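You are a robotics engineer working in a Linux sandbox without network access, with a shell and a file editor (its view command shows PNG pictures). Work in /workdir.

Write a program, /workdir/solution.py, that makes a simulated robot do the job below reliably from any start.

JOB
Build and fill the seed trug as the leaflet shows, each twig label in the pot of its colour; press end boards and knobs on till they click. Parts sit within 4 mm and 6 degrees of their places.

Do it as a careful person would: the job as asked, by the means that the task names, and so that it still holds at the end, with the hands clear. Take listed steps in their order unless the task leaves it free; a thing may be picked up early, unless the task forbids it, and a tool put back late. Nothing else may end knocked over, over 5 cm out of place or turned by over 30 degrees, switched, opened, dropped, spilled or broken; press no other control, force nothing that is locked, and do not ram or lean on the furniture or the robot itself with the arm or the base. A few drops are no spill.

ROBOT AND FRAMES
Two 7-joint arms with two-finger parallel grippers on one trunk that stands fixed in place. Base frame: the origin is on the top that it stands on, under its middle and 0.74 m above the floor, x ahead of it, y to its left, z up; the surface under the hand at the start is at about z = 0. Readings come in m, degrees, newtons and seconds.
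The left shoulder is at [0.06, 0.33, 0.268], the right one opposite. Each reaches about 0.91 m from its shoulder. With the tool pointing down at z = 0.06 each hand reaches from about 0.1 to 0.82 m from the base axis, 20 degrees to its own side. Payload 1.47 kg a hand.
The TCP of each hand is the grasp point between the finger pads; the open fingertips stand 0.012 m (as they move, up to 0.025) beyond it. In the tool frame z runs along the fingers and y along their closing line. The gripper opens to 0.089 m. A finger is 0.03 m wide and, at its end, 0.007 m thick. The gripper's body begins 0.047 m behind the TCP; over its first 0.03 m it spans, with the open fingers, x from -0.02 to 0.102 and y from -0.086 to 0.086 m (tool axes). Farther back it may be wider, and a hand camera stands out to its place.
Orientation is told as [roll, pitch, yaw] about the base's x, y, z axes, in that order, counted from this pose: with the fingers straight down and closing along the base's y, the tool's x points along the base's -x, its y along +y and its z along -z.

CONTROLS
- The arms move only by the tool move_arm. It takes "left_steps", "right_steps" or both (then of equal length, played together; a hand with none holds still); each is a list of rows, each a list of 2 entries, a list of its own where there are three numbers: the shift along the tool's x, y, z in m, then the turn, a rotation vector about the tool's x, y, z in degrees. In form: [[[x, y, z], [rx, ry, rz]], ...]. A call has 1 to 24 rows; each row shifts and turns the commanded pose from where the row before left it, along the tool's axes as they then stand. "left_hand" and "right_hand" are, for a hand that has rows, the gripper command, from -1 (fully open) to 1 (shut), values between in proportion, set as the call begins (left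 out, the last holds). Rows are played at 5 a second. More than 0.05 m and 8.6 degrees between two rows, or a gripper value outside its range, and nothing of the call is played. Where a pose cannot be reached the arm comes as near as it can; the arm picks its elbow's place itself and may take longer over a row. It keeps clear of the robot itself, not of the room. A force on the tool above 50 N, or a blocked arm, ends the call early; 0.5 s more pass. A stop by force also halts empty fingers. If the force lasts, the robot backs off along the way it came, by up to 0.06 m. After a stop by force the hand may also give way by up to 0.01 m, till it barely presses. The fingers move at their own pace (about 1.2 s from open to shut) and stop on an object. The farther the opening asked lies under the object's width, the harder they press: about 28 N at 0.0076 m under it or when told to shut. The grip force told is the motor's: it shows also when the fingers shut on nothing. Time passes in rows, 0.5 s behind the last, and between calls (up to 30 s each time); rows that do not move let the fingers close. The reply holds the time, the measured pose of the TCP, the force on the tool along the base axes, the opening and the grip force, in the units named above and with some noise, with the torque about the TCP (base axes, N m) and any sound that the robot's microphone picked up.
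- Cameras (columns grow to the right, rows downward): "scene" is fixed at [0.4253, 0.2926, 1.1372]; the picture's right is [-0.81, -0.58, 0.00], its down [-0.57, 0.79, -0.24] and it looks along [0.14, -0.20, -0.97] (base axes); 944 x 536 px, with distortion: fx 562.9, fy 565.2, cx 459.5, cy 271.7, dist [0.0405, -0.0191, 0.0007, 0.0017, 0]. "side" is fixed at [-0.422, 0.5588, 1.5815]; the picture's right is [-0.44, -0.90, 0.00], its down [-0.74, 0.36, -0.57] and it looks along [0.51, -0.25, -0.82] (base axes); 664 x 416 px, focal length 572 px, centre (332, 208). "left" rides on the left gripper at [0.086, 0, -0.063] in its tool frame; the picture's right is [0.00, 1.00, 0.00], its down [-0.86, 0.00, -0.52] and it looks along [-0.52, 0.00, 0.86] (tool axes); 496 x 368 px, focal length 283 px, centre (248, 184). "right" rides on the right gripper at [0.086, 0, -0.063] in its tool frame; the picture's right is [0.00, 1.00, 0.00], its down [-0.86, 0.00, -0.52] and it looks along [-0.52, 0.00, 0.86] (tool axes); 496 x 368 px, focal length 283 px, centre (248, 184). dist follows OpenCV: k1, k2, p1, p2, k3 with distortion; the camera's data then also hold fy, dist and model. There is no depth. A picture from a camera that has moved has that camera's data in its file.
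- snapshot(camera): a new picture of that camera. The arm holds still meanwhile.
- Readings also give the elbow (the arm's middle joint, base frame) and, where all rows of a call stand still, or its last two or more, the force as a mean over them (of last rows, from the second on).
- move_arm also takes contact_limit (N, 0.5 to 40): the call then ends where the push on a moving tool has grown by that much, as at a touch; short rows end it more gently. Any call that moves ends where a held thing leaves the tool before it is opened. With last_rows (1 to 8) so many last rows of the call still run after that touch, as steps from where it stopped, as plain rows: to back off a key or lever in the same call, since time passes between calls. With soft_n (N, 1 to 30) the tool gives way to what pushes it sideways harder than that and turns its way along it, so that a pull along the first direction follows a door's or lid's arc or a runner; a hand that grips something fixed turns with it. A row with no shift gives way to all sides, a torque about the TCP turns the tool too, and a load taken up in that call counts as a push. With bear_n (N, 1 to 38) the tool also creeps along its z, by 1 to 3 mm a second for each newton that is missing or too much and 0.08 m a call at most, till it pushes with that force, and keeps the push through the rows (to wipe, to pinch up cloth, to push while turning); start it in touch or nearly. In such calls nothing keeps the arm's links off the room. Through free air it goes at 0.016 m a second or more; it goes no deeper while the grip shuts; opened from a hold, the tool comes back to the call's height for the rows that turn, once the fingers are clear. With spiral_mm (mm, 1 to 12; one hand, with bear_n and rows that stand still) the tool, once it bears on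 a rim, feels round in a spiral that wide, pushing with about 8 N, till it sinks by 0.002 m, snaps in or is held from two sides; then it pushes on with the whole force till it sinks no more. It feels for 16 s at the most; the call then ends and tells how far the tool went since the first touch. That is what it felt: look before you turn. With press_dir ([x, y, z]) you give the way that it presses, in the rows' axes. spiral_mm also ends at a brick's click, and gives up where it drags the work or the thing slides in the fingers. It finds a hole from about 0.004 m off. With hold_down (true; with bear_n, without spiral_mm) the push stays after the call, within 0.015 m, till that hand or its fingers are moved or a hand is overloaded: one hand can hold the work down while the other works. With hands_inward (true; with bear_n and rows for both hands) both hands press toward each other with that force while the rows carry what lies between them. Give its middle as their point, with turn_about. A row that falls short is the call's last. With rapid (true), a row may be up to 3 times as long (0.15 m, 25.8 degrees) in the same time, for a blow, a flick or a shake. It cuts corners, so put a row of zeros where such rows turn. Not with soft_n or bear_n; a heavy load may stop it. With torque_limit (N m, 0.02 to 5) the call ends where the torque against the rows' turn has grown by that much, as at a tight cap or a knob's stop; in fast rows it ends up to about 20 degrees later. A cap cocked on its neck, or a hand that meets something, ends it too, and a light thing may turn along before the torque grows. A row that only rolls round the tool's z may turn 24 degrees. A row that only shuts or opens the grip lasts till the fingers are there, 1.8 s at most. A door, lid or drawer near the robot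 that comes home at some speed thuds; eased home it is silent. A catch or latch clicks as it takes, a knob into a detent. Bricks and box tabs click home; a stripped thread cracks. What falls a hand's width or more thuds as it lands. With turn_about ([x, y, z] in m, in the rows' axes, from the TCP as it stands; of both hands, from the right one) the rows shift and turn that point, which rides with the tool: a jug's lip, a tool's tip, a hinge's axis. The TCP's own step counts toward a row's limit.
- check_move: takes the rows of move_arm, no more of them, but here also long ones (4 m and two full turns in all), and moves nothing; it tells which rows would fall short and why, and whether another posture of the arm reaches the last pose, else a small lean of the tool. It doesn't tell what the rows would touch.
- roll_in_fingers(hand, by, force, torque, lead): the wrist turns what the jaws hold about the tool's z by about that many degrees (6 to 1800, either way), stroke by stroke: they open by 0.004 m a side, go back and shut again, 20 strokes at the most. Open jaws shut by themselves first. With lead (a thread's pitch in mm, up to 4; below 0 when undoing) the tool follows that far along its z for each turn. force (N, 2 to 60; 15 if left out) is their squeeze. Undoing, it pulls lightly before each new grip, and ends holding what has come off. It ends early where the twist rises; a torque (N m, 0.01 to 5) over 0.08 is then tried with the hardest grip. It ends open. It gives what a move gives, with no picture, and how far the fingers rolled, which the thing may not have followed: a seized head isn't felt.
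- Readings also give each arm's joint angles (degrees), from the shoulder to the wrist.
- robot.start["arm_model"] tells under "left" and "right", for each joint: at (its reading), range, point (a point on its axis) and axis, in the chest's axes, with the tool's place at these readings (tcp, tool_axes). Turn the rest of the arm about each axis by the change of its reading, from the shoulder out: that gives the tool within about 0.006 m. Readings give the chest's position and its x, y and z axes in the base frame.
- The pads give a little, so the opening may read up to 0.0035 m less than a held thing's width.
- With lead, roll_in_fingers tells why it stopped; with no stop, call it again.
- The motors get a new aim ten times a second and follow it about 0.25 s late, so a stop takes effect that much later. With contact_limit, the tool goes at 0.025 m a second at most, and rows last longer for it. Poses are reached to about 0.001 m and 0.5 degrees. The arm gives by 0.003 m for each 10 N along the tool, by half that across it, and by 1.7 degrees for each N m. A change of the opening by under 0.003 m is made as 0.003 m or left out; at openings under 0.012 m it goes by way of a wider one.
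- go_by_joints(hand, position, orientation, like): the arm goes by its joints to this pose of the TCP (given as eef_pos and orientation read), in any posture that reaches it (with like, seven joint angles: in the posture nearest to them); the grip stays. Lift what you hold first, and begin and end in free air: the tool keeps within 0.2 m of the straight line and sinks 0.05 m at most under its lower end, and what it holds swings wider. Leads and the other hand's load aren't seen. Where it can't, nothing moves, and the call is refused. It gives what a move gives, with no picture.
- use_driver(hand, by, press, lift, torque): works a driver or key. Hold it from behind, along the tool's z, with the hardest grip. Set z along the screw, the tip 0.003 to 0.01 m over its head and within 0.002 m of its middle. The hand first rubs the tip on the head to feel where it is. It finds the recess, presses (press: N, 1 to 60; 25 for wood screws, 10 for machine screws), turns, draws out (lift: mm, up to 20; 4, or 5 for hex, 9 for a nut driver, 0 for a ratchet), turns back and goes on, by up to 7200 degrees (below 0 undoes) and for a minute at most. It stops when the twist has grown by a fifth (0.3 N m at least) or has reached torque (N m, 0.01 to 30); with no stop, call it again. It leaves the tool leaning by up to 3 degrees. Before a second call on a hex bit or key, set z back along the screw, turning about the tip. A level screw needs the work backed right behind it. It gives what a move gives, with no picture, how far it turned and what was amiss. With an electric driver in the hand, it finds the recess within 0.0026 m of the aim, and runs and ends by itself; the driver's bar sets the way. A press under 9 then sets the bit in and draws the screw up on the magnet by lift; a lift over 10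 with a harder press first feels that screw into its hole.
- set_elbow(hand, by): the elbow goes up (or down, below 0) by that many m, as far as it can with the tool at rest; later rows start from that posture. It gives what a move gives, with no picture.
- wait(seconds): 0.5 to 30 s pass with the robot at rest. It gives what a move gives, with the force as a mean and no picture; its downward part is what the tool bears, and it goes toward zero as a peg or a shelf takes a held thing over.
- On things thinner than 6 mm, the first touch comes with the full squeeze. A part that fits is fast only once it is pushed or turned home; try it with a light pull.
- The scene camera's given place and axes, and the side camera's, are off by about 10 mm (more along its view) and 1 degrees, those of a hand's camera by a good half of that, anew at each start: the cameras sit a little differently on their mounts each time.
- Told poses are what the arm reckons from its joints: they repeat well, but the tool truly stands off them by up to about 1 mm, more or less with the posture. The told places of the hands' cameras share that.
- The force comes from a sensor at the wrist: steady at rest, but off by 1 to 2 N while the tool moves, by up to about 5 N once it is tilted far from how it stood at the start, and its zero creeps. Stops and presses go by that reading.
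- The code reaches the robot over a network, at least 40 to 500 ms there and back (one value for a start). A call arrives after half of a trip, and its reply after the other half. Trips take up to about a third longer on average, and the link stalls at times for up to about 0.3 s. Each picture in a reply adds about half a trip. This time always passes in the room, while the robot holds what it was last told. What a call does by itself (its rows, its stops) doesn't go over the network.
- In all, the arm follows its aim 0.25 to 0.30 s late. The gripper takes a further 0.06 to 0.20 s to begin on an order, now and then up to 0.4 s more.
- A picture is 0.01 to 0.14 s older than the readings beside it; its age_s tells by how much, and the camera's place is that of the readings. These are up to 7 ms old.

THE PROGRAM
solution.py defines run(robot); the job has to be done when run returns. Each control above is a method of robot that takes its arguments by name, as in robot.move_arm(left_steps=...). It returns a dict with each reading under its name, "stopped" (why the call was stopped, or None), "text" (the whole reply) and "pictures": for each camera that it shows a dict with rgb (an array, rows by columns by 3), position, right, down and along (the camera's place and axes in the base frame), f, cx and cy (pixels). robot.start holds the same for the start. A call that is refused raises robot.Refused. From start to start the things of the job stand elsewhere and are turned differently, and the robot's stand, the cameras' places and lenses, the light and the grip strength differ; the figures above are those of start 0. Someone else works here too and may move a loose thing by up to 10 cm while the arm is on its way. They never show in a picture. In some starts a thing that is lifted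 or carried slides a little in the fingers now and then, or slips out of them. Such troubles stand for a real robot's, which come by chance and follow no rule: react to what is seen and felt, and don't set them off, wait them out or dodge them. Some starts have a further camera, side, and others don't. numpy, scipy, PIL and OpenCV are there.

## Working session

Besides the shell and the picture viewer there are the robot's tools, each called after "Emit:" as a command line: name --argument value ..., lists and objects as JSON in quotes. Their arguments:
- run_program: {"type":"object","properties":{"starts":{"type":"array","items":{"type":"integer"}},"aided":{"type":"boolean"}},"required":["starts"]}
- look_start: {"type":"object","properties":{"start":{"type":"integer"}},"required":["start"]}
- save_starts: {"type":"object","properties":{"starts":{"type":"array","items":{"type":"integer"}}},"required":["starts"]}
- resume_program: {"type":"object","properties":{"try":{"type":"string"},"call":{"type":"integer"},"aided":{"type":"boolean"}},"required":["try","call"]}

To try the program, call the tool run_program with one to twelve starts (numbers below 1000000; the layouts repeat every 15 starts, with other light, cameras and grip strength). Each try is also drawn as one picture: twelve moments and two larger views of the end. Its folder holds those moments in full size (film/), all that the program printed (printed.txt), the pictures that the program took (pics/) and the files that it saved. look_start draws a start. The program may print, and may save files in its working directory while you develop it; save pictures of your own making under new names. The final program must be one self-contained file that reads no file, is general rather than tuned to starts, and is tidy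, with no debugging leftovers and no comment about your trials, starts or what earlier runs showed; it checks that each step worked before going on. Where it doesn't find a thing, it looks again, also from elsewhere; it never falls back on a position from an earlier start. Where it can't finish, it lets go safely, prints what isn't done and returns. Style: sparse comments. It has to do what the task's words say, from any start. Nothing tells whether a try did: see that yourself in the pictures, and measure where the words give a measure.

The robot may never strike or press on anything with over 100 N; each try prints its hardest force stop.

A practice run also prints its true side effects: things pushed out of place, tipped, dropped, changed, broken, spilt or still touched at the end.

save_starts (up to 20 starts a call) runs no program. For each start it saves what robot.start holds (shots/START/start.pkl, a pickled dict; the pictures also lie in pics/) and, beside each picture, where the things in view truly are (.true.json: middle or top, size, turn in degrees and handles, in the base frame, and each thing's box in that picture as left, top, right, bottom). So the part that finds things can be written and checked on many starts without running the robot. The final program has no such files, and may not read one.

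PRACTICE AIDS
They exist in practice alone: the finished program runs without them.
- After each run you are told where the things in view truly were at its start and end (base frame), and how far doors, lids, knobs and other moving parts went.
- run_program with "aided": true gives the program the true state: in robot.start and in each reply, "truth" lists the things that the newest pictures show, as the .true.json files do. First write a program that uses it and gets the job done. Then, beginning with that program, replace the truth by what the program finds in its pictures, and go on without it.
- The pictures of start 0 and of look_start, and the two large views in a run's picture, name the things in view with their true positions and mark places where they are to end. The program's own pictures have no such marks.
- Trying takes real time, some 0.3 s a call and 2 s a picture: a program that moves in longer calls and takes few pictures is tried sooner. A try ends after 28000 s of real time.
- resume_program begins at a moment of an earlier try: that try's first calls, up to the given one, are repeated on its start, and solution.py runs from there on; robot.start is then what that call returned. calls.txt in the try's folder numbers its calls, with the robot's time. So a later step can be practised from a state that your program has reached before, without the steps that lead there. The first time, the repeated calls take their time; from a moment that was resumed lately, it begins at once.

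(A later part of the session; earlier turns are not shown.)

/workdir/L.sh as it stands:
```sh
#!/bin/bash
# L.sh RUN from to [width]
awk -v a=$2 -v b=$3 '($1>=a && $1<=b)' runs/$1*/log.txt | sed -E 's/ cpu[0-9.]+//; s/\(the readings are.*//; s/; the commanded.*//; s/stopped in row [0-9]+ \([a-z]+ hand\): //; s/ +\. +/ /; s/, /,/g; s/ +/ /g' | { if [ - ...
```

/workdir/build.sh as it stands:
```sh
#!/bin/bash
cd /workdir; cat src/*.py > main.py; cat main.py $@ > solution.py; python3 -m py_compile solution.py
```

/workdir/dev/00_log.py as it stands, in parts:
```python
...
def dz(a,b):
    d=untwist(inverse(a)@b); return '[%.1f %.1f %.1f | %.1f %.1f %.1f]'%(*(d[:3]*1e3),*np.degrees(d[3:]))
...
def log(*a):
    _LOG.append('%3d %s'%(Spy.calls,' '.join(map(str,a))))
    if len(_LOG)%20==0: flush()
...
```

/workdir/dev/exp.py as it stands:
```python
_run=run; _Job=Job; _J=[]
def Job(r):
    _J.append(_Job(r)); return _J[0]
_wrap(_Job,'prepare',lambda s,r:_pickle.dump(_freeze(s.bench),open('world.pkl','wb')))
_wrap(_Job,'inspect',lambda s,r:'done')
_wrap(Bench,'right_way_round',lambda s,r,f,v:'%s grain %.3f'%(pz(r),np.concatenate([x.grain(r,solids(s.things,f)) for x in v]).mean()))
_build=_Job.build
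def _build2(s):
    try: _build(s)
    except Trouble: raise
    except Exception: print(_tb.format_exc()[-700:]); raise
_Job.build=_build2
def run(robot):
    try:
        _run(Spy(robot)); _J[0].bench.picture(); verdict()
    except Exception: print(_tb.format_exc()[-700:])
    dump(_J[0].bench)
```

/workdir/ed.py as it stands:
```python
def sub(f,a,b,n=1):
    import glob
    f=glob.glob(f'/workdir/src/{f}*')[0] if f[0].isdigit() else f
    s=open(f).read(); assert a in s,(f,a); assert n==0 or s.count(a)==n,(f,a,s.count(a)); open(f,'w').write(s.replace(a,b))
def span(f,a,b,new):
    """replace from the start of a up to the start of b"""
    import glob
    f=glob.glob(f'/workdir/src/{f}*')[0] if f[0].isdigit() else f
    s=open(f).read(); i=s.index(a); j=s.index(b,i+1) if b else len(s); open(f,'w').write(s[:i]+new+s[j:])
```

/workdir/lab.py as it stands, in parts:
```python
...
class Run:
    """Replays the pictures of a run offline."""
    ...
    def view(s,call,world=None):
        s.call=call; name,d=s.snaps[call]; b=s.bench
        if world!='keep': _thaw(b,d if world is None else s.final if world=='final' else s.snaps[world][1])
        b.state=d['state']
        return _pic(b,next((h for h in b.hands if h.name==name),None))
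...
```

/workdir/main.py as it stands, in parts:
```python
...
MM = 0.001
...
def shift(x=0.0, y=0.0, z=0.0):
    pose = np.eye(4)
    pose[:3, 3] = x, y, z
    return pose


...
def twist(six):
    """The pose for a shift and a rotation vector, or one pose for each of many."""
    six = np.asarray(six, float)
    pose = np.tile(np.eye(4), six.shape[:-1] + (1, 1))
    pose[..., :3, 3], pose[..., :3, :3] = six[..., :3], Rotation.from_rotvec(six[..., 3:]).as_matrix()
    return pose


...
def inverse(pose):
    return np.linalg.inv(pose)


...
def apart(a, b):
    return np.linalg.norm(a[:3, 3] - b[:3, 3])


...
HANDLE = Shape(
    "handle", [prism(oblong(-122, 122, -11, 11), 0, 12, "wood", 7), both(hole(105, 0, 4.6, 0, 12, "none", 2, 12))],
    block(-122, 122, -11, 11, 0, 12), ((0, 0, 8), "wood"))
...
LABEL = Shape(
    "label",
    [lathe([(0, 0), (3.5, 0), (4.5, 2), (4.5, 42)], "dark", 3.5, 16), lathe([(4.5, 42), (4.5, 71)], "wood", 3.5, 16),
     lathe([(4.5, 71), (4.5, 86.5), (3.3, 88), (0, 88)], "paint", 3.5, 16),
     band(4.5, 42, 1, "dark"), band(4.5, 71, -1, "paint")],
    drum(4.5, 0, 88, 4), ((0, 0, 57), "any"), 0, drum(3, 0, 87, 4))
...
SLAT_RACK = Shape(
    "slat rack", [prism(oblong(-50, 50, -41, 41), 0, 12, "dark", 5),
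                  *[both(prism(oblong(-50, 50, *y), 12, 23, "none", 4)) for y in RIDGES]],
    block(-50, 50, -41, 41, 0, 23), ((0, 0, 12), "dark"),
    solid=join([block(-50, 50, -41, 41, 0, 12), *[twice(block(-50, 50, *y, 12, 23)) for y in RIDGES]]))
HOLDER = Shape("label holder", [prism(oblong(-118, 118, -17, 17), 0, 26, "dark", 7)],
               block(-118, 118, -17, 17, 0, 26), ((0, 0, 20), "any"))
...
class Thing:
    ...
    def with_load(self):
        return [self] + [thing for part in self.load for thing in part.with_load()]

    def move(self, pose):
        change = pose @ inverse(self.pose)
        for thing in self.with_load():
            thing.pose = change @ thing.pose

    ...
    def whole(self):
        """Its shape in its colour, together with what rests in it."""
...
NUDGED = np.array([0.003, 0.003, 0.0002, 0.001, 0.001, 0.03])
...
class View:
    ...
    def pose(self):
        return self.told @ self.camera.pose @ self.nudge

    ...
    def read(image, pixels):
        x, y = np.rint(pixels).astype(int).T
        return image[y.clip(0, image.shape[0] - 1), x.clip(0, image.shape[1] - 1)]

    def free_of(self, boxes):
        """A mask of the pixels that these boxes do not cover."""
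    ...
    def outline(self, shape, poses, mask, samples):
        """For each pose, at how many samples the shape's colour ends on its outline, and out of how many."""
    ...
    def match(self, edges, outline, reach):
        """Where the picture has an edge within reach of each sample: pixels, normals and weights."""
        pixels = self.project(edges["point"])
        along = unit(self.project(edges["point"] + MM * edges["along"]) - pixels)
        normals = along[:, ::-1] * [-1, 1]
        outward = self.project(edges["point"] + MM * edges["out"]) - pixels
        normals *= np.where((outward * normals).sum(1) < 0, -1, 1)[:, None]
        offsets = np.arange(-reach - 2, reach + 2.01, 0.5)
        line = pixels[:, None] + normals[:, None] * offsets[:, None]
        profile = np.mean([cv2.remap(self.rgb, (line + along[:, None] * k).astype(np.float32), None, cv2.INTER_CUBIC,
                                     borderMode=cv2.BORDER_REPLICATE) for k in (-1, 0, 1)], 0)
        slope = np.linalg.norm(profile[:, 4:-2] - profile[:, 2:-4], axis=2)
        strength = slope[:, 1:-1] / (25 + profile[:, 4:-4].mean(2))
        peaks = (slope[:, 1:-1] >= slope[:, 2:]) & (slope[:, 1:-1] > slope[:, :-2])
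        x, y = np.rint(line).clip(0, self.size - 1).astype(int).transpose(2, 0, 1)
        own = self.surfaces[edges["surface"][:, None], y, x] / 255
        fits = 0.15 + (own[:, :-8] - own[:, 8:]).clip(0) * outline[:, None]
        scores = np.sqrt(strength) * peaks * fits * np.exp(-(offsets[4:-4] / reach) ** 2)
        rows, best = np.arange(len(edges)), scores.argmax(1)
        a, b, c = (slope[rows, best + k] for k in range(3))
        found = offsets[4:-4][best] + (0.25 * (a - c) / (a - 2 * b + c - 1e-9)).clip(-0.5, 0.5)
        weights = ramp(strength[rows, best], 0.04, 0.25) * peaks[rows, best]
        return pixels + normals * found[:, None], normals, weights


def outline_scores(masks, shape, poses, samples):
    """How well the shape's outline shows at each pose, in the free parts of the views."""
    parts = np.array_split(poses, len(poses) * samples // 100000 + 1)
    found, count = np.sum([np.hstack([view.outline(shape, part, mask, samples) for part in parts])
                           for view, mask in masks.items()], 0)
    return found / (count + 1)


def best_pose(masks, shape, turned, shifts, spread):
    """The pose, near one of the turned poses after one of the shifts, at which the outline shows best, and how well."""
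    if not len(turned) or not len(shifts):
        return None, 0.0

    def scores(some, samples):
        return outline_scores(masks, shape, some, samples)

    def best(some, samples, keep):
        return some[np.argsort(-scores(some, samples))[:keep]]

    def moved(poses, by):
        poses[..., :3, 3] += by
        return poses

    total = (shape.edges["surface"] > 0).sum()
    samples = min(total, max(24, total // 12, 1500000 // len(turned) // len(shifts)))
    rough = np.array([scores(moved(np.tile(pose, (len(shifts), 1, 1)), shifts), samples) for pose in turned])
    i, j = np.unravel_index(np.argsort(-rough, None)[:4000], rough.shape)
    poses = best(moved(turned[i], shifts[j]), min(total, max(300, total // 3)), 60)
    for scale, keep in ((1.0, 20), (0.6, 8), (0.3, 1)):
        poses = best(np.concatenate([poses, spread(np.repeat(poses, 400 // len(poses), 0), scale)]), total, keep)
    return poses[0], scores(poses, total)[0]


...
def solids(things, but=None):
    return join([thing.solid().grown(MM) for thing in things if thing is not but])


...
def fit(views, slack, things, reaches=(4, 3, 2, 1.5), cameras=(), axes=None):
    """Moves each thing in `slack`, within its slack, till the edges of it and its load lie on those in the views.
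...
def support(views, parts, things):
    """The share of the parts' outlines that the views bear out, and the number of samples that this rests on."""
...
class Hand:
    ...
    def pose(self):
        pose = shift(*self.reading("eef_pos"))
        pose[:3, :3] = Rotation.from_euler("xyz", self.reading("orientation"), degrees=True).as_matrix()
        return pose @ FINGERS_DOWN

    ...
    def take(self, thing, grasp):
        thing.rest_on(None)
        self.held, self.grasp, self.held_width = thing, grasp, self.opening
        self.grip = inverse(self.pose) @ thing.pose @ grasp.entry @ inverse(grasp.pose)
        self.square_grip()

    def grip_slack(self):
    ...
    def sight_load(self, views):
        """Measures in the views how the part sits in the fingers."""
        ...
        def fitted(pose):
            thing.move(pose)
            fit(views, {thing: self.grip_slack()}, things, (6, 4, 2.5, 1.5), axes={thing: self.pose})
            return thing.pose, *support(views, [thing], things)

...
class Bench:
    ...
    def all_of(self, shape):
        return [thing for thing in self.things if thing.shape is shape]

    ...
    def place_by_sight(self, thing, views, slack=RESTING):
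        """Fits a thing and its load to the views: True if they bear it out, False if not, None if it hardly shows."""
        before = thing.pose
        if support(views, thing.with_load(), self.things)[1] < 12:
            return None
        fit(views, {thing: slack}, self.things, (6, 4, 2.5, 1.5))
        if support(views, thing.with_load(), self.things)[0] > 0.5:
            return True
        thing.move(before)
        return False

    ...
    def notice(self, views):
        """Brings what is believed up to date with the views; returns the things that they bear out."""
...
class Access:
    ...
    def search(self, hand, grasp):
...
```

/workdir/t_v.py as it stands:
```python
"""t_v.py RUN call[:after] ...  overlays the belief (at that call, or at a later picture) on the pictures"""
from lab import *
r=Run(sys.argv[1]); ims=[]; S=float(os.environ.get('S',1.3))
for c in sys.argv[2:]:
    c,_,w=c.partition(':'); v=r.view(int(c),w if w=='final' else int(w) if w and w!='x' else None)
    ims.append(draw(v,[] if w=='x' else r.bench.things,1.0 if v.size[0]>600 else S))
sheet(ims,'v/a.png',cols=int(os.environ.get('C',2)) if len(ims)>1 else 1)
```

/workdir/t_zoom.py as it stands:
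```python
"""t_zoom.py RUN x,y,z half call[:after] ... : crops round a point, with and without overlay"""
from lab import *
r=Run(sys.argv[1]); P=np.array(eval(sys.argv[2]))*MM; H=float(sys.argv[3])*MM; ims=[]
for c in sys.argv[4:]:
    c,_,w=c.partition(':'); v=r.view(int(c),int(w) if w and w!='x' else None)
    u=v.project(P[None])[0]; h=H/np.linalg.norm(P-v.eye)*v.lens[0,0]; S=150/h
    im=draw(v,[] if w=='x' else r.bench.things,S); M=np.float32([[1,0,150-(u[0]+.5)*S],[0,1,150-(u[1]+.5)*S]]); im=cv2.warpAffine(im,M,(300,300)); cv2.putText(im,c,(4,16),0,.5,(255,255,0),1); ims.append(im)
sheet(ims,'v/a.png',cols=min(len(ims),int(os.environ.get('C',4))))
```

View /workdir/v/a.png

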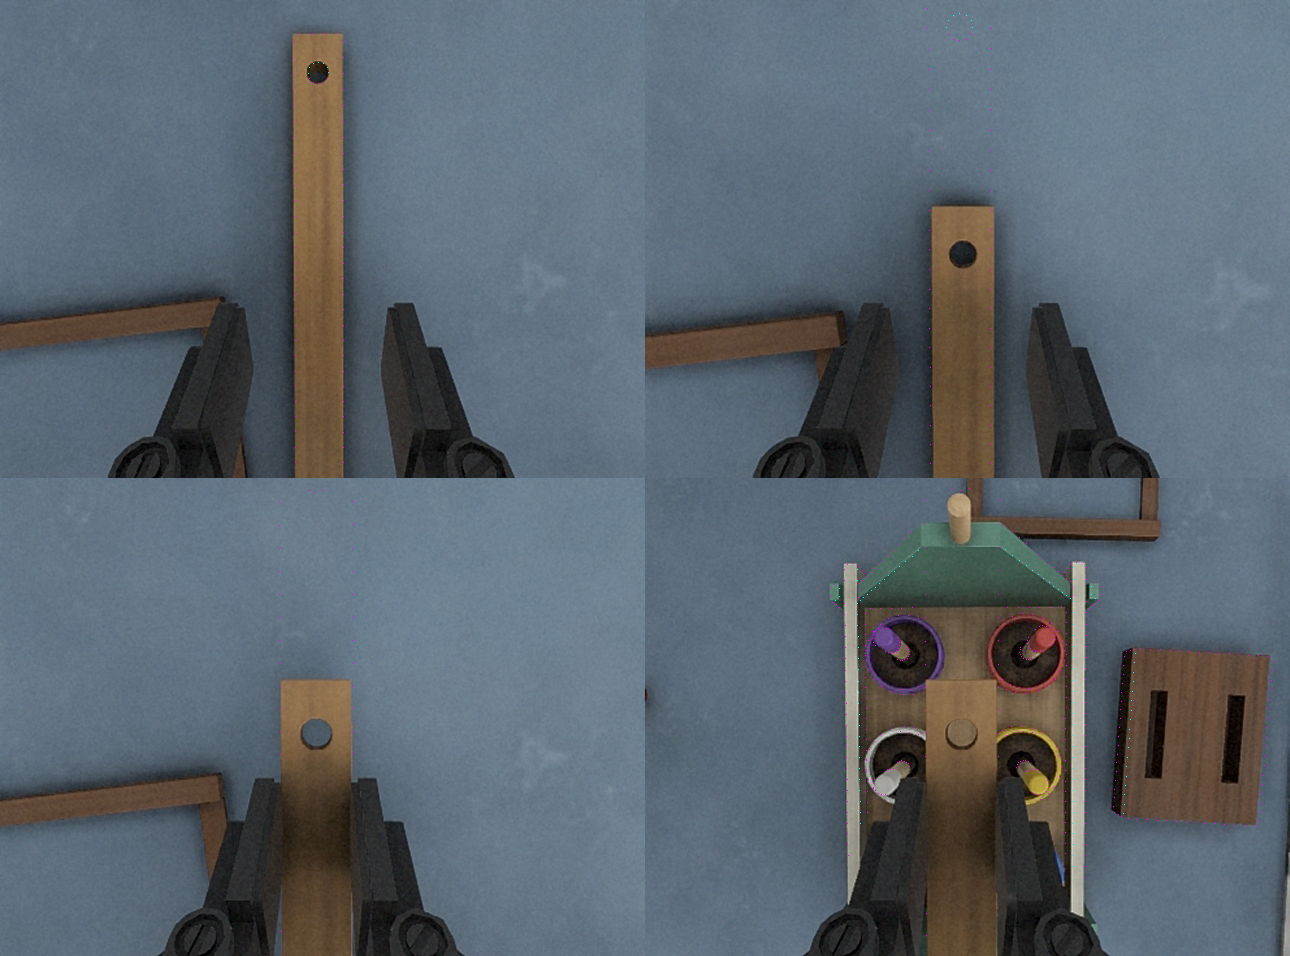

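```bash
cd /workdir && cat > t_len.py <<'E'
"""lengthwise search for long parts"""
from lab import *
import re
out=[]
for name in sys.argv[1:]:
    try: r=Run(name)
    except Exception as e: continue
    L=open(r.dir+'/log.txt').read().split('\n'); cur=None; n=0
    for l in L:
        m=re.match(r' *(\d+) plan_for (.*?) (left|right) ',l)
        if m: cur=m[2]; n=0
        m=re.match(r' *(\d+) PIC (left|right)',l)
        if m and cur and n<3 and (cur in('handle','slat') or 'label' in cur):
            n+=1
            v=r.view(int(m[1])); b=r.bench; h=next(h for h in b.hands if h.name==m[2])
            ts=[t for t in b.things if str(t)==cur]
            if not ts: continue
            t=min(ts,key=lambda t:apart(t.pose,h.pose))
            if t.carrier and t.carrier.shape in (HOLDER,SLAT_RACK): t=t.carrier
            if t.shape is LABEL or t.carrier: continue
            if 'label' in cur and np.random.rand()<.7: continue
            if t is h.held: h.sight_load([v])
            else: fit([v],{t:NUDGED},b.things,(6,4,2.5,1.5))
            ds=np.arange(-55,56)*.002
            poses=t.pose@twist(np.outer(ds,[1,0,0,0,0,0]))
            s=outline_scores({v:v.free_of(v.body)},t.whole(),poses,400)
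            k=s.argmax(); s0=s[53:58].max(); su=support([v],t.with_load(),b.things)
            out.append((t.shape.name,n,name[:3]+name[9:],int(m[1]),round(ds[k]*1e3),round(s[k],2),round(s0,2),round(su[0],2),su[1]))
import collections
for key in sorted({o[:2] for o in out}):
    O=[o for o in out if o[:2]==key]
    print(key,len(O),'sup',np.percentile([o[7] for o in O],[0,10,50]).round(2),[(o[2],o[3],o[4],float(o[5]),float(o[6]),float(o[7])) for o in O if abs(o[4])>6][:12])
E
R=$(ls runs | grep -E '^03[6-9]'); echo $R | wc -w; time python3 t_len.py $R 2>&1 | tail -20
```

```text
30
('handle', 1) 33 sup [0.24 0.79 1.  ] [('03675', 544, 10, 0.92, 0.9, 1.0), ('03678', 532, -14, 0.61, 0.61, 0.29), ('03682', 551, -10, 0.9, 0.89, 1.0), ('03689', 566, -10, 0.91, 0.9, 1.0), ('038101', 530, 8, 0.94, 0.93, 1.0), ('03880', 516, -10, 0.93, 0.92, 1.0), ('03890', 581, -16, 0.93, 0.93, 1.0), ('039100', 545, -10, 0.82, 0.81, 0.92), ('039116', 562, -12, 0.94, 0.93, 1.0), ('03987', 613, 10, 0.94, 0.93, 1.0), ('03993', 543, 52, 0.5, 0.5, 0.24), ('03994', 505, -10, 0.93, 0.93, 1.0)]
('handle', 2) 32 sup [0.05 0.96 1.  ] [('03677', 608, -50, 0.84, 0.84, 1.0), ('03678', 536, -8, 0.81, 0.81, 1.0), ('03681', 522, -26, 0.82, 0.82, 1.0), ('03682', 553, -32, 0.77, 0.77, 1.0), ('038101', 532, -14, 0.89, 0.88, 1.0), ('03876', 509, -24, 0.79, 0.79, 1.0), ('03880', 518, -20, 0.81, 0.81, 1.0), ('03880', 537, 8, 0.84, 0.83, 1.0), ('03883', 548, -46, 0.84, 0.84, 1.0), ('03887', 42, -8, 0.74, 0.73, 0.96), ('03890', 583, -10, 0.82, 0.82, 1.0), ('03899', 514, -10, 0.81, 0.79, 1.0)]
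('handle', 3) 28 sup [0.38 0.83 1.  ] [('03675', 550, -74, 0.45, 0.45, 1.0), ('03677', 612, -68, 0.6, 0.6, 1.0), ('03678', 540, -8, 0.57, 0.52, 1.0), ('03679', 512, -30, 0.52, 0.52, 1.0), ('03681', 526, -24, 0.48, 0.48, 1.0), ('03682', 557, -72, 0.45, 0.45, 1.0), ('03689', 572, -72, 0.47, 0.45, 1.0), ('038101', 536, 40, 0.5, 0.5, 1.0), ('03876', 513, -20, 0.55, 0.55, 1.0), ('03880', 541, 86, 0.48, 0.41, 0.95), ('03883', 552, -88, 0.6, 0.6, 1.0), ('03885', 546, -26, 0.59, 0.59, 0.6)]
('label holder', 1) 49 sup [0.22 0.75 0.85] [('03880', 361, 26, 0.72, 0.69, 0.86), ('03886', 458, -52, 0.59, 0.52, 0.81), ('03899', 350, -20, 0.69, 0.66, 0.89), ('03993', 491, 8, 0.75, 0.75, 0.91)]
('label holder', 2) 43 sup [0.68 0.76 0.83] [('03682', 497, -8, 0.8, 0.8, 0.87), ('03689', 487, -22, 0.7, 0.69, 0.83), ('03689', 512, -22, 0.7, 0.69, 0.69), ('038101', 360, 8, 0.68, 0.68, 0.83), ('03886', 354, -8, 0.78, 0.77, 0.84), ('03888', 477, 36, 0.51, 0.5, 0.8), ('03899', 352, -24, 0.69, 0.67, 0.83), ('039104', 544, -8, 0.73, 0.73, 0.9), ('03993', 493, 66, 0.68, 0.64, 0.88)]
('slat', 3) 54 sup [0.84 1.   1.  ] [('03675', 114, 52, 0.47, 0.32, 1.0), ('03675', 144, 50, 0.47, 0.32, 1.0), ('03677', 146, 34, 0.51, 0.39, 1.0), ('03677', 176, 34, 0.51, 0.38, 1.0), ('03678', 89, 38, 0.49, 0.36, 1.0), ('03678', 125, 38, 0.49, 0.36, 1.0), ('03679', 109, 34, 0.51, 0.44, 1.0), ('03679', 139, 36, 0.51, 0.43, 1.0), ('03681', 101, 42, 0.49, 0.39, 1.0), ('03681', 128, 42, 0.49, 0.36, 1.0), ('03682', 104, 30, 0.51, 0.43, 1.0), ('03682', 131, 66, 0.53, 0.43, 1.0)]
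('slat rack', 1) 54 sup [0.69 0.82 0.86] []
('slat rack', 2) 54 sup [0.74 0.8  0.87] []
real	0m31.050s
user	0m30.390s
sys	0m0.277s
```

```bash
cd /workdir && cat >> t_len.py <<'E'
print([(o[1],o[2],o[3],o[4],float(o[5]),float(o[6]),float(o[7]),o[8]) for o in out if o[0]=='handle' and o[7]<.95])
E
R=$(ls runs | grep -E '^03[0-9]'); echo $R | wc -w; time python3 t_len.py $R 2>&1 | tail -1
```

```text
68
[(2, '03055', 554, -4, 0.82, 0.82, 0.88, 57), (3, '03055', 558, -34, 0.58, 0.56, 0.59, 41), (3, '03057', 513, 4, 0.48, 0.48, 0.93, 28), (2, '03211', 741, 8, 0.97, 0.96, 0.93, 27), (3, '03211', 745, 2, 0.66, 0.66, 0.62, 21), (3, '03570', 717, -42, 0.53, 0.53, 0.58, 36), (3, '03572', 54, -2, 0.52, 0.52, 0.9, 30), (1, '03678', 532, -14, 0.61, 0.61, 0.29, 48), (1, '03678', 534, -2, 0.82, 0.82, 0.88, 48), (2, '03885', 542, -6, 0.82, 0.82, 0.9, 58), (3, '03885', 546, -26, 0.59, 0.59, 0.6, 42), (1, '03887', 40, -6, 0.73, 0.73, 0.74, 39), (1, '03888', 561, -2, 0.88, 0.88, 0.9, 58), (1, '039100', 545, -10, 0.82, 0.81, 0.92, 59), (3, '039100', 552, -78, 0.48, 0.48, 0.38, 24), (1, '039102', 35, -6, 0.74, 0.73, 0.8, 41), (3, '039102', 42, -8, 0.52, 0.52, 0.93, 30), (1, '03987', 40, -6, 0.73, 0.73, 0.79, 39), (3, '03987', 47, 6, 0.55, 0.54, 0.94, 32), (2, '03987', 615, -88, 0.74, 0.52, 0.05, 66), (1, '03987', 618, -4, 0.93, 0.93, 0.91, 66), (2, '03992', 626, 76, 0.65, 0.48, 0.58, 48), (3, '03992', 630, 76, 0.33, 0.18, 0.41, 27), (1, '03993', 543, 52, 0.5, 0.5, 0.24, 46)]
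real	1m5.981s
user	1m4.469s
sys	0m0.472s
```

```bash
cd /workdir && python3 - <<'E'
s=open('t_len.py').read()
s=s.replace("s=outline_scores({v:v.free_of(v.body)},t.whole(),poses,400)","f,c=v.outline(t.whole(),poses,v.free_of(v.body+solids([x for x in b.things if x not in t.with_load()])),800); s=f-0.6*c")
s=s[:s.index('import collections')]+'''
for key in sorted({o[:2] for o in out}):
    O=[o for o in out if o[:2]==key]; O.sort(key=lambda o:o[6]-o[5])
    print(key,len(O),[(o[2],o[3],o[4],round(float(o[5]-o[6]),1),float(o[7])) for o in O[:6]])
'''
open('t_len.py','w').write(s)
E
R=$(ls runs | grep -E '^03[0-9]'); time python3 t_len.py $R 2>&1 | tail -12
```

```text
('handle', 1) 56 [('03211', 739, 20, 3.7, 1.0), ('03993', 543, 66, 1.6, 0.24), ('03045', 523, 6, 1.2, 1.0), ('03211', 714, -10, 1.2, 1.0), ('03682', 551, -10, 1.2, 1.0), ('038101', 530, 8, 1.2, 1.0)]
('handle', 2) 55 [('03987', 615, -88, 13.4, 0.05), ('03992', 626, 76, 9.5, 0.58), ('03880', 537, 86, 1.6, 1.0), ('03211', 716, 14, 1.2, 1.0), ('03899', 514, -10, 1.2, 1.0), ('03048', 564, -8, 1.2, 1.0)]
('handle', 3) 51 [('03992', 630, 76, 8.7, 0.41), ('03678', 540, -8, 1.8, 1.0), ('03880', 541, 86, 1.6, 0.95), ('03572', 578, -42, 0.6, 1.0), ('03689', 572, -72, 0.6, 1.0), ('03886', 525, -48, 0.6, 1.0)]
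('label holder', 1) 90 [('03886', 458, -52, 5.0, 0.81), ('03880', 361, 26, 1.7, 0.86), ('03565', 346, 42, 1.7, 0.87), ('03045', 388, 6, 1.1, 0.92), ('03056', 446, 6, 0.8, 0.91), ('038101', 358, -6, 0.8, 0.8)]
('label holder', 2) 86 [('03057', 351, 22, 2.6, 0.87), ('03045', 362, 10, 1.9, 0.85), ('03993', 379, -10, 1.8, 0.89), ('039116', 395, -8, 1.6, 0.75), ('03111', 389, 6, 1.4, 0.85), ('03888', 535, -6, 1.2, 0.74)]
('slat', 1) 23 [('03110', 544, -98, 16.0, 0.14), ('03110', 807, -106, 3.6, 0.06), ('03110', 450, -6, 1.0, 0.99), ('03110', 524, 18, 0.0, 1.0), ('03110', 369, -2, 0.0, 0.97), ('03110', 517, -4, 0.0, 0.97)]
('slat', 2) 21 [('03113', 239, 10, 1.5, 0.77), ('03110', 540, 16, 1.2, 1.0), ('03110', 519, 16, 0.8, 1.0), ('0314', 479, -6, 0.7, 1.0), ('03110', 526, 40, 0.3, 1.0), ('03110', 452, -8, 0.2, 1.0)]
('slat', 3) 136 [('03573', 161, 26, 3.7, 1.0), ('03567', 141, -92, 3.7, 1.0), ('03997', 123, -88, 3.7, 1.0), ('03994', 137, 30, 3.4, 0.96), ('03885', 120, -92, 3.4, 1.0), ('03880', 146, 24, 3.3, 1.0)]
('slat rack', 1) 120 [('03053', 93, 6, 2.5, 0.75), ('03213', 126, -6, 2.1, 0.73), ('03883', 95, 6, 1.8, 0.83), ('03885', 79, 6, 1.1, 0.69), ('03056', 127, 6, 1.0, 0.87), ('03563', 126, -6, 0.9, 0.68)]
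('slat rack', 2) 120 [('03213', 128, -6, 1.8, 0.74), ('03563', 90, -6, 1.6, 0.88), ('03563', 128, -6, 0.4, 0.69), ('03045', 103, 2, 0.0, 0.85), ('03045', 129, 0, 0.0, 0.91), ('03046', 141, 0, 0.0, 0.89)]
real	1m6.055s
user	1m5.909s
sys	0m0.268s
```

```bash
cd /workdir && cat > t_len2.py <<'E'
"""lengthwise search for held long parts, two views"""
from lab import *
import re
out=[]
for name in sys.argv[1:]:
    try: r=Run(name)
    except Exception as e: continue
    L=open(r.dir+'/log.txt').read().split('\n'); pics=[]
    for l in L:
        m=re.match(r' *(\d+) PIC (left|right)',l)
        if m: pics.append(int(m[1]))
        m=re.match(r' *(\d+) HELD (handle|slat) .*carrier',l)
        if m:
            cs=[c for c in pics[-2:] if c>=int(m[1])-1]
            views=[r.view(c) for c in cs]; b=r.bench; h=next(h for h in b.hands if h.held); t=h.held
            b.notice(views); h.sight_load(views)
            ds=np.arange(-55,56)*.002
            poses=t.pose@twist(np.outer(ds,[1,0,0,0,0,0]))
            s=sum(np.dot([1,-.6],v.outline(t.whole(),poses,v.free_of(v.body),800)) for v in views)
            k=s.argmax(); s0=s[53:58].max(); su=support(views,[t],b.things)
            out.append((t.shape.name,len(cs),name[:3]+name[9:],int(m[1]),round(ds[k]*1e3),round(s[k],2),round(s0,2),round(su[0],2),su[1]))
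for key in sorted({o[:2] for o in out}):
    O=[o for o in out if o[:2]==key]; O.sort(key=lambda o:o[6]-o[5])
    print(key,len(O),[(o[2],o[3],o[4],round(float(o[5]-o[6]),1),float(o[7])) for o in O[:8]])
E
R=$(ls runs | grep -E '^03[5-9]'); time python3 t_len2.py $R 2>&1 | tail -12
```

```text
('handle', 2) 77 [('03992', 638, 74, 24.3, 0.53), ('03992', 635, 76, 23.4, 0.48), ('03675', 557, -24, 2.0, 0.98), ('03883', 561, 6, 1.6, 0.96), ('03994', 527, -6, 1.3, 0.86), ('03886', 537, 32, 1.0, 0.97), ('03561', 535, -6, 1.0, 0.94), ('03994', 524, -6, 1.0, 0.96)]
('slat', 2) 150 [('03567', 149, -106, 7.0, 0.32), ('03682', 110, 12, 5.2, 0.91), ('03883', 137, -36, 5.0, 0.9), ('03679', 145, 18, 4.7, 0.98), ('03678', 103, 36, 4.7, 0.93), ('03677', 182, -34, 4.2, 0.96), ('03987', 171, 20, 3.9, 0.96), ('03994', 143, 30, 3.9, 0.97)]
real	2m4.227s
user	2m3.193s
sys	0m0.458s
```

```bash
cd /workdir && python3 - <<'E'
from ed import sub
sub('40','''def best_pose(masks''','''def by_its_ends(views, thing):
    """The handle's sides look alike wherever it lies along them: its pose, slid if its ends clearly show elsewhere."""
    if thing.shape is not HANDLE:
        return thing.pose
    slides = np.arange(-0.11, 0.111, 0.002)
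    poses = np.array([thing.pose @ shift(slide) for slide in slides])
    scores = sum(np.dot([1, -0.6], view.outline(HANDLE, poses, view.free_of(view.body), None)) for view in views)
    return poses[scores.argmax()] if scores.max() > scores[abs(slides) < 0.005].max() + 4.5 else thing.pose


def best_pose(masks''')
sub('40',"np.sqrt(strength) * peaks","np.sqrt(strength.clip(0)) * peaks")
sub('60','''        fit(views, {thing: slack}, self.things, (6, 4, 2.5, 1.5))
        if support(views, thing.with_load(), self.things)[0] > 0.5:
            return True
''','''        thing.move(by_its_ends(views, thing))
        fit(views, {thing: slack}, self.things, (6, 4, 2.5, 1.5))
        share, count = support(views, thing.with_load(), self.things)
        if share > 0.5 and count > 8:
            return True
''')
sub('50','''        self.grip = inverse(self.pose) @ thing.pose

    def call''','''        slid = by_its_ends(views, thing)
        if apart(slid, thing.pose) > MM:
            fitted(slid)
        self.grip = inverse(self.pose) @ thing.pose

    def call''')
E
./build.sh dev/00_log.py dev/exp.py; cat > t_len3.py <<'E'
from lab import *
r=Run('039_start92')
for c in (624,626):
    v=r.view(c); b=r.bench; t=b.all_of(HANDLE)[0]; p=t.pose; print(c,t in b.notice([v]),dz(p,t.pose),support([v],[t],b.things))
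for cs in ([630],[634,635],[637,638]):
    vs=[r.view(c) for c in cs]; b=r.bench; h=next(h for h in b.hands if h.held); t=h.held; p=t.pose; h.sight_load(vs); print(cs,dz(p,t.pose),support(vs,[t],b.things))
r=Run('039_start87')
for c in (615,):
    v=r.view(c); b=r.bench; t=b.all_of(HANDLE)[0]; p=t.pose; print(c,t in b.notice([v]),dz(p,t.pose),support([v],[t],b.things))
E
python3 t_len3.py; R=$(ls runs | grep -E '^03[5-9]'); W="knob,handle,end board,slat,pot plate,red pot,white pot,green pot,red label,white label,green label" python3 t_chk.py $R 2>&1 | sed 's/_start//g' | cut -c1-330
```

```text
624 True [0.0 -0.2 0.0 | -0.0 0.0 0.0] (np.float64(1.0), 60)
626 True [78.8 0.6 -0.0 | 0.0 -0.0 -0.1] (np.float64(1.0), 32)
[630] [77.8 -0.1 -2.2 | -0.0 -0.2 -0.0] (np.float64(1.0), 13)
[634, 635] [78.0 0.6 4.5 | -0.0 -0.1 0.1] (np.float64(0.8292682926829268), 82)
[637, 638] [76.9 0.1 -0.3 | -0.0 -0.0 0.1] (np.float64(0.927710843373494), 83)
615 True [-86.0 -3.2 0.0 | 0.0 0.1 -0.1] (np.float64(0.85), 40)
end board 74 [0.79 0.84 0.87 0.88 0.93] [(0.79, 127, 2, 'start116:108'), (0.81, 105, 2, 'start94:58'), (0.81, 121, 2, 'start75:104'), (0.82, 121, 2, 'start63:83'), (0.83, 117, 2, 'start89:60'), (0.83, 118, 2, 'start104:55'), (0.84, 114, 2, 'start72:132'), (0.84, 115, 2, 'start67:67')]
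slat 74 [0.78 0.9  0.96 0.98 1.  ] [(0.78, 120, 2, 'start87:180'), (0.79, 120, 2, 'start79:155'), (0.8, 125, 2, 'start80:136'), (0.81, 146, 2, 'start87:155'), (0.83, 121, 2, 'start63:150'), (0.85, 119, 2, 'start77:192'), (0.86, 145, 2, 'start96:117'), (0.9, 114, 2, 'start88:187')]
pot plate 37 [0.82 0.83 0.85 0.87 0.91] [(0.82, 291, 2, 'start85:201'), (0.82, 323, 2, 'start62:270'), (0.83, 293, 2, 'start100:214'), (0.83, 301, 2, 'start68:209'), (0.83, 301, 2, 'start77:222'), (0.83, 329, 2, 'start99:171'), (0.83, 336, 2, 'start94:182'), (0.84, 299, 2, 'start75:192')]
red pot 37 [0.77 0.81 0.85 0.9  0.96] [(0.77, 53, 2, 'start94:207'), (0.79, 66, 2, 'start80:225'), (0.79, 70, 2, 'start101:210'), (0.8, 71, 2, 'start86:207'), (0.82, 56, 2, 'start72:253'), (0.83, 48, 2, 'start84:200'), (0.84, 50, 2, 'start67:229'), (0.84, 73, 2, 'start97:220')]
white pot 36 [0.78 0.8  0.83 0.87 0.91] [(0.78, 68, 2, 'start89:379'), (0.79, 73, 2, 'start100:342'), (0.79, 75, 2, 'start70:395'), (0.8, 71, 2, 'start104:395'), (0.81, 68, 2, 'start82:343'), (0.81, 75, 2, 'start72:382'), (0.81, 75, 2, 'start77:379'), (0.81, 75, 2, 'start97:329')]
green pot 36 [0.55 0.64 0.7  0.78 0.84] [(0.55, 66, 2, 'start80:358'), (0.61, 61, 2, 'start87:445'), (0.61, 74, 2, 'start77:436'), (0.62, 73, 2, 'start96:359'), (0.66, 71, 2, 'start94:343'), (0.67, 70, 2, 'start67:406'), (0.68, 69, 2, 'start92:452'), (0.69, 64, 2, 'start81:350')]
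red label 36 [0.73 0.78 0.81 0.84 0.87] [(0.73, 115, 2, 'start90:443'), (0.76, 115, 2, 'start70:449'), (0.77, 115, 2, 'start101:383'), (0.78, 111, 2, 'start80:387'), (0.78, 116, 2, 'start100:398'), (0.79, 109, 2, 'start65:374'), (0.81, 115, 2, 'start82:399'), (0.81, 115, 2, 'start86:377')]
white label 36 [0.67 0.7  0.72 0.75 0.8 ] [(0.67, 109, 2, 'start104:562'), (0.68, 116, 2, 'start89:531'), (0.69, 113, 2, 'start63:501'), (0.7, 115, 2, 'start62:659'), (0.7, 115, 2, 'start67:559'), (0.7, 115, 2, 'start70:678'), (0.7, 115, 2, 'start96:499'), (0.71, 119, 2, 'start73:537')]
green label 36 [0.71 0.77 0.79 0.81 0.83] [(0.71, 115, 2, 'start101:522'), (0.73, 115, 2, 'start102:538'), (0.76, 115, 2, 'start92:619'), (0.77, 113, 2, 'start94:502'), (0.77, 115, 2, 'start61:515'), (0.77, 115, 2, 'start85:536'), (0.77, 116, 2, 'start73:561'), (0.78, 114, 2, 'start79:503')]
handle 35 [0.89 0.92 0.95 0.96 0.99] [(0.89, 132, 2, 'start80:576'), (0.89, 134, 2, 'start83:567'), (0.91, 135, 2, 'start68:573'), (0.92, 133, 2, 'start77:624'), (0.92, 135, 2, 'start88:581'), (0.93, 134, 2, 'start61:540'), (0.94, 127, 2, 'start99:532'), (0.94, 140, 2, 'start104:622')]
knob 70 [0.38 0.91 0.94 0.98 1.  ] [(0.38, 94, 3, 'start116:654'), (0.77, 60, 2, 'start97:588'), (0.78, 65, 2, 'start82:599'), (0.85, 48, 2, 'start75:593'), (0.86, 56, 2, 'start89:616'), (0.89, 66, 2, 'start65:581'), (0.9, 48, 2, 'start90:628'), (0.91, 46, 2, 'start73:620')]
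```

```bash
cd /workdir && ./L.sh 039_start116 636 700 190 | head -70; python3 t_v.py 039_start116 2>/dev/null; true
```

```text
636 go_b l 0 t1211 [395.9,-213.7,219.7] F [0.5,0.3,-0.3] w19.6 miss0 
637 go_b r 0 t1214 [514.1,-204.1,335.7] F [0.6,-2.5,-3.2] w88.4 miss2 
638 go_b r 0 t1216 [450.9,-297.9,137.4] F [0.8,-2.5,-3.5] w88.4 miss3 
639 PIC right
640 PIC left
640 HELD knob slide [1.8 -0.4 -1.1 | 0.0 0.4 0.0] sup [[0.93,15.0],[0.57,21.0]] carrier [0.3 0.8 -0.1 | 0.1 0.0 -0.0] [[0.79,593.0],[0.74,409.0]]
641 move l 12 conta=6 t1220 [399.4,-214.9,184.6] F [0.6,0.4,-0.3] w19.6 
642 PIC right
643 PIC left
643 HELD knob slide [1.5 -0.3 -1.1 | 0.0 0.5 -0.0] sup [[0.95,19.0],[0.62,21.0]] carrier [-0.1 0.6 -0.0 | 0.1 -0.0 -0.0] [[0.79,596.0],[0.72,443.0]]
644 move l 5 conta=6 t1224 [400.5,-214.3,184.5] F [0.2,0.2,-0.3] w19.6 
645 move l 13 conta=5 t1226 [401.0,-215.4,169.8] F [0.0,0.7,0.4] w19.6 TOUCH
645 insert LEFT [-1.1 -0.3 -1.3 | -0.1 0.2 0.0]
646 move l 8 bear_=12 soft_=1.5 t1228 [401.2,-215.2,168.4] F [0.1,2.2,11.5] w19.6 
647 move l 8 bear_=17 soft_=1.5 t1231 [401.3,-215.4,167.1] F [0.4,2.0,16.6] w19.6 
648 move l 8 bear_=21 soft_=1.5 t1233 [401.4,-215.3,167.1] F [0.3,0.4,20.2] w19.6 
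649 move l 8 bear_=25 soft_=1.5 t1235 [401.3,-215.2,167.1] F [0.1,0.9,24.9] w19.6 
650 move l 1 left_=0.36 t1237 [400.9,-215.6,167.1] F [0.3,-0.9,1.8] w27.9 
651 move l 9 t1239 [399.5,-210.7,196.7] F [0.2,0.4,-0.2] w28.4 
652 PIC right
653 PIC left
654 PIC right
654 FITS knob True [0.2 1.2 0.0 | -1.2 1.0 0.0]
655 move l 1 left_=1 t1243 [399.6,-210.6,196.6] F [0.2,0.3,-0.2] w0.0 
656 go_b l 0 t1244 [403.5,-213.6,235.1] F [0.3,0.2,0.1] w0.0 miss2 
657 move l 12 conta=5 t1247 [403.8,-214.1,191.5] F [0.2,0.3,0.2] w0.0 
658 move l 10 conta=5 t1249 [404.2,-214.8,189.7] F [0.3,0.0,0.7] w0.0 TOUCH
659 move l 8 bear_=14 soft_=1.5 t1251 [406.0,-215.8,188.1] F [1.3,1.5,14.1] w0.0 
660 move l 8 bear_=20 soft_=1.5 t1254 [406.8,-216.5,187.8] F [-0.2,1.6,20.4] w0.0 
661 move l 8 bear_=26 soft_=1.5 t1256 [406.9,-217.0,187.4] F [1.1,0.5,25.6] w0.0 
662 move l 8 bear_=32 soft_=1.5 t1258 [407.2,-217.7,186.9] F [0.3,-0.2,31.9] w0.0 
663 move l 8 bear_=38 soft_=1.5 t1260 [407.3,-219.1,186.0] F [0.4,-0.8,38.2] w0.0 
664 move l 9 t1262 [404.1,-212.7,200.0] F [0.4,0.4,-0.3] w0.0 
665 go_b l 0 t1264 [403.1,-214.2,234.6] F [-0.6,-0.3,0.0] w0.0 miss4 
666 move l 12 conta=5 t1267 [404.3,-213.8,192.1] F [0.6,0.3,-0.1] w0.0 
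667 move l 11 conta=5 t1269 [404.7,-213.7,188.8] F [0.5,-0.1,0.5] w0.0 TOUCH
668 move l 8 bear_=14 soft_=1.5 t1271 [406.8,-215.2,186.6] F [1.3,1.0,13.6] w0.0 
669 move l 8 bear_=20 soft_=1.5 t1273 [407.4,-215.6,185.8] F [0.3,2.1,20.5] w0.0 
670 move l 8 bear_=26 soft_=1.5 t1276 [407.4,-215.7,185.5] F [-0.2,0.3,25.6] w0.0 
671 move l 8 bear_=32 soft_=1.5 t1278 [407.5,-215.9,185.2] F [0.3,-0.9,30.7] w0.0 
672 move l 8 bear_=38 soft_=1.5 t1280 [407.3,-216.0,185.0] F [0.2,-0.6,38.4] w0.0 
673 move l 9 t1282 [403.5,-210.1,199.7] F [0.5,0.1,-0.2] w0.0 
674 go_b l 0 t1284 [403.2,-214.0,233.6] F [0.5,0.3,-0.6] w0.0 miss2 
675 move l 12 conta=5 t1287 [403.9,-213.8,192.9] F [0.4,0.4,-0.2] w0.0 
676 move l 11 conta=5 t1290 [404.2,-214.3,181.1] F [0.0,0.2,2.9] w0.0 
677 move l 8 bear_=14 soft_=1.5 t1292 [403.1,-219.2,180.1] F [-0.2,-2.8,12.7] w0.0 
678 move l 8 bear_=20 soft_=1.5 t1294 [401.8,-222.6,178.5] F [-0.5,-3.6,18.5] w0.0 
679 move l 8 bear_=26 soft_=1.5 t1296 [401.7,-226.2,172.1] F [-0.3,-1.6,24.4] w0.0 
680 move l 8 bear_=32 soft_=1.5 t1298 [396.4,-230.1,162.6] F [-0.2,1.0,1.6] w0.0 the force on the tool passed its limit at 50 N 
681 move l 8 bear_=38 soft_=1.5 t1301 [397.0,-230.4,162.3] F [-0.9,2.6,37.3] w0.0 
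682 move l 11 t1304 [393.4,-226.2,202.4] F [0.2,0.1,0.0] w0.0 
683 go_b l 0 t1305 [403.2,-213.7,234.8] F [0.7,0.1,-0.3] w0.0 miss5 
684 move l 12 conta=5 t1308 [404.3,-214.3,192.4] F [0.2,0.1,-0.1] w0.0 
685 move l 11 conta=5 t1311 [403.4,-214.1,178.1] F [0.5,0.1,0.2] w0.0 
686 move l 8 bear_=14 soft_=1.5 t1313 [403.4,-214.6,173.5] F [0.6,0.5,13.6] w0.0 
687 move l 8 bear_=20 soft_=1.5 t1315 [403.4,-214.4,173.5] F [0.6,-0.6,19.2] w0.0 
688 move l 8 bear_=26 soft_=1.5 t1318 [403.5,-214.4,173.4] F [0.5,-0.5,25.6] w0.0 
689 move l 8 bear_=32 soft_=1.5 t1320 [403.5,-214.6,173.4] F [0.2,0.1,31.7] w0.0 
690 move l 8 bear_=38 soft_=1.5 t1322 [403.4,-214.5,173.3] F [0.6,0.3,38.1] w0.0 
691 move l 10 t1325 [399.1,-208.6,200.4] F [0.4,0.3,-0.3] w0.0 
692 go_b l 0 t1326 [399.7,-208.7,290.8] F [0.5,0.4,0.0] w0.0 miss1 
693 go_b l 0 t1329 [590.2,364.6,348.8] F [0.5,-0.1,-0.3] w0.0 miss1 
694 go_b l 0 t1332 [225.1,698.6,366.8] F [0.4,-0.2,-0.3] w0.0 miss4 
695 go_b l 0 t1334 [224.0,698.0,276.9] F [0.5,0.2,-0.2] w0.0 miss4 
696 go_b r 0 t1337 [224.1,-699.1,276.1] F [0.6,-1.0,-0.8] w88.4 miss8 
697 PIC scene
```

```bash
cd /workdir && ./L.sh 039_start116 622 636 190; python3 t_zoom.py 039_start116 401,-215,160 35 642:x 643:x 652:x 654:x 642 643 652 654 && echo ok
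```

```text
622 move l 8 bear_=14 soft_=1.5 t1182 [462.3,-14.0,183.4] F [-1.5,1.8,14.3] w0.0 
623 move l 8 bear_=20 soft_=1.5 t1185 [461.7,-13.5,182.7] F [-1.0,1.5,18.9] w0.0 heard: snap
624 move l 9 t1187 [459.3,-11.5,219.9] F [0.6,0.1,-0.2] w0.0 
624 plan_for knob left tilt 20 cost 4.0 (658.7 307.8 -0.0 y0.1 l0.0) 
625 move l 1 left_=0.11 t1192 [459.2,-11.5,219.8] F [0.4,-0.1,0.0] w40.0 
626 go_b l 0 t1195 [458.4,-11.8,459.8] F [0.7,0.1,-0.1] w40.0 miss1 
627 go_b l 0 t1196 [663.4,304.9,79.5] F [0.4,-0.2,-0.3] w40.0 miss0 
628 PIC left
629 move l 10 conta=4 t1199 [665.3,304.2,56.7] F [0.1,-0.1,-0.1] w40.0 
630 PIC left
631 move l 13 conta=3 t1202 [663.9,303.3,30.3] F [0.3,-0.2,-0.3] w40.0 
632 move l 1 left_=1 t1204 [663.9,303.2,30.2] F [0.3,0.1,-0.2] w19.6 
633 move l 9 t1206 [664.1,303.7,81.0] F [0.4,-0.1,-0.4] w19.6 
634 PIC left
634 HELD knob slide [-2.2 -0.0 1.4 | -0.0 0.3 -0.0] sup [[0.82,22.0]]
635 go_b l 0 t1210 [395.1,-213.4,379.8] F [0.3,0.3,-0.4] w19.6 miss3 
636 go_b l 0 t1211 [395.9,-213.7,219.7] F [0.5,0.3,-0.3] w19.6 miss0 
ok
```

View /workdir/v/a.png

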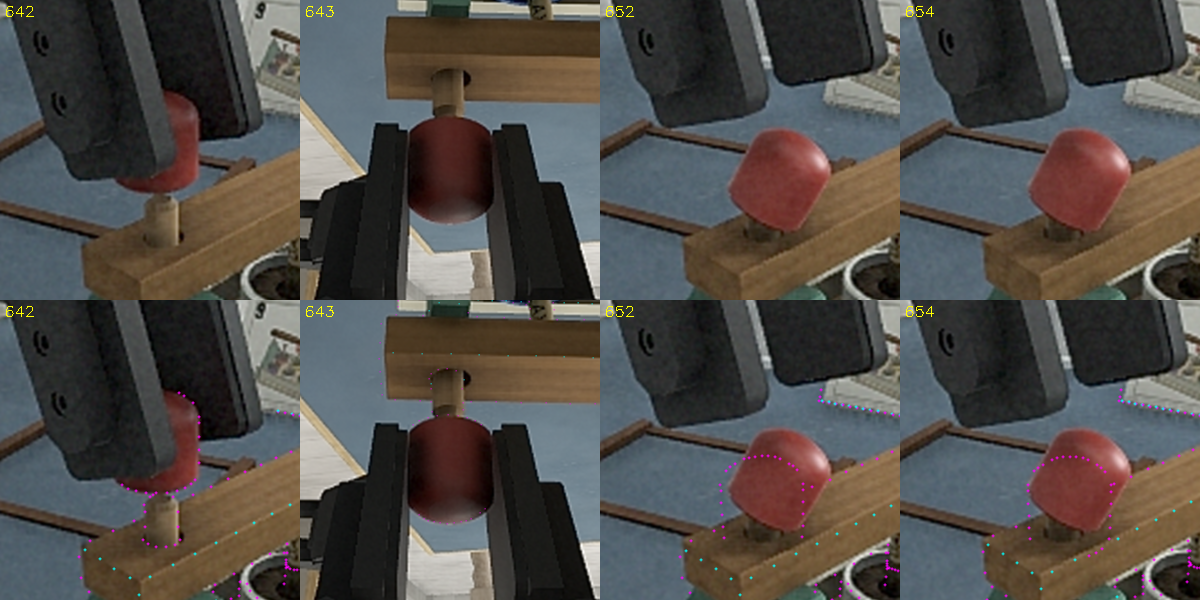

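```bash
cd /workdir && cat > t_pr.py <<'E'
import sys,re,glob,numpy as np
out=[]
for f in sorted(glob.glob('runs/03[0-9]*/log.txt')):
    prev=None; start=None
    for l in open(f):
        m=re.match(r' *(\d+) +\. move (\w) (\d+) (.*?)t\d+ \[(.*?)\] F .* w([\d.]+)',l)
        if not m: continue
        p=np.array(eval(m[5])); b=re.search(r'bear_=(\d+) soft_=1.5',m[4])
        if b and int(b[1])>9:
            if start is None: start=prev
            d=p-start
            if 'snap' in l: start=None; prev=p; continue
            out.append((round(float(np.hypot(*d[:2])),1),round(float(d[2]),1),int(b[1]),float(m[6]),f[5:-8].replace('_start',':'),int(m[1])))
        else: start=None
        prev=p
for w in (0,1):
    O=[o for o in out if (o[3]>3)==w]
    print('grip' if w else 'tips',len(O),np.percentile([o[0] for o in O],[50,90,99]),sorted([o for o in O if ':116' not in o[4]])[::-1][:8]); print('  z',sorted([o for o in O if ':116' not in o[4]],key=lambda o:o[1])[:5])
E
python3 t_pr.py; grep -n "def has_fallen" -A3 src/*.py; grep -n "def twist" -A12 src/10_geometry.py
```

```text
tips 65 [ 0.8   4.68 17.6 ] [(5.1, -8.2, 38, 0.0, '032:0', 973), (4.1, -4.8, 38, 0.0, '032:0', 937), (4.1, -7.6, 38, 0.0, '032:0', 964), (3.8, -4.8, 32, 0.0, '032:0', 936), (3.5, -7.0, 32, 0.0, '032:0', 972), (3.4, -0.6, 14, 0.0, '030:55', 83), (3.4, -4.7, 26, 0.0, '032:0', 935), (3.2, -4.6, 20, 0.0, '032:0', 934)]
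  z [(5.1, -8.2, 38, 0.0, '032:0', 973), (4.1, -7.6, 38, 0.0, '032:0', 964), (3.5, -7.0, 32, 0.0, '032:0', 972), (3.0, -6.5, 32, 0.0, '032:0', 963), (2.4, -6.2, 26, 0.0, '032:0', 971)]
grip 405 [0.9 1.7 2.4] [(3.0, -0.3, 17, 9.9, '035:72', 98), (3.0, -0.7, 17, 9.9, '030:50', 98), (2.8, -0.4, 17, 9.9, '036:81', 53), (2.5, -0.2, 12, 9.9, '036:81', 81), (2.4, -0.3, 17, 10.1, '032:6', 74), (2.4, -0.3, 17, 10.0, '039:92', 107), (2.4, -0.7, 17, 9.9, '036:77', 99), (2.4, -2.3, 17, 8.0, '032:13', 93)]
  z [(2.2, -7.6, 17, 8.2, '038:80', 76), (1.9, -6.1, 25, 19.2, '036:82', 636), (0.5, -6.1, 21, 19.2, '038:85', 604), (1.0, -6.1, 17, 19.4, '039:104', 642), (0.7, -6.1, 21, 19.4, '039:104', 643)]
src/10_geometry.py:77:def has_fallen(pose):
src/10_geometry.py-78-    return bool(lean_of(pose) > 15)
src/10_geometry.py-79-
src/10_geometry.py-80-
45:def twist(six):
46-    """The pose for a shift and a rotation vector, or one pose for each of many."""
47-    six = np.asarray(six, float)
48-    pose = np.tile(np.eye(4), six.shape[:-1] + (1, 1))
49-    pose[..., :3, 3], pose[..., :3, :3] = six[..., :3], Rotation.from_rotvec(six[..., 3:]).as_matrix()
50-    return pose
51-
52-
53-def untwist(pose):
54-    return np.r_[pose[:3, 3], Rotation.from_matrix(pose[:3, :3]).as_rotvec()]
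55-
56-
57-def inverse(pose):
```

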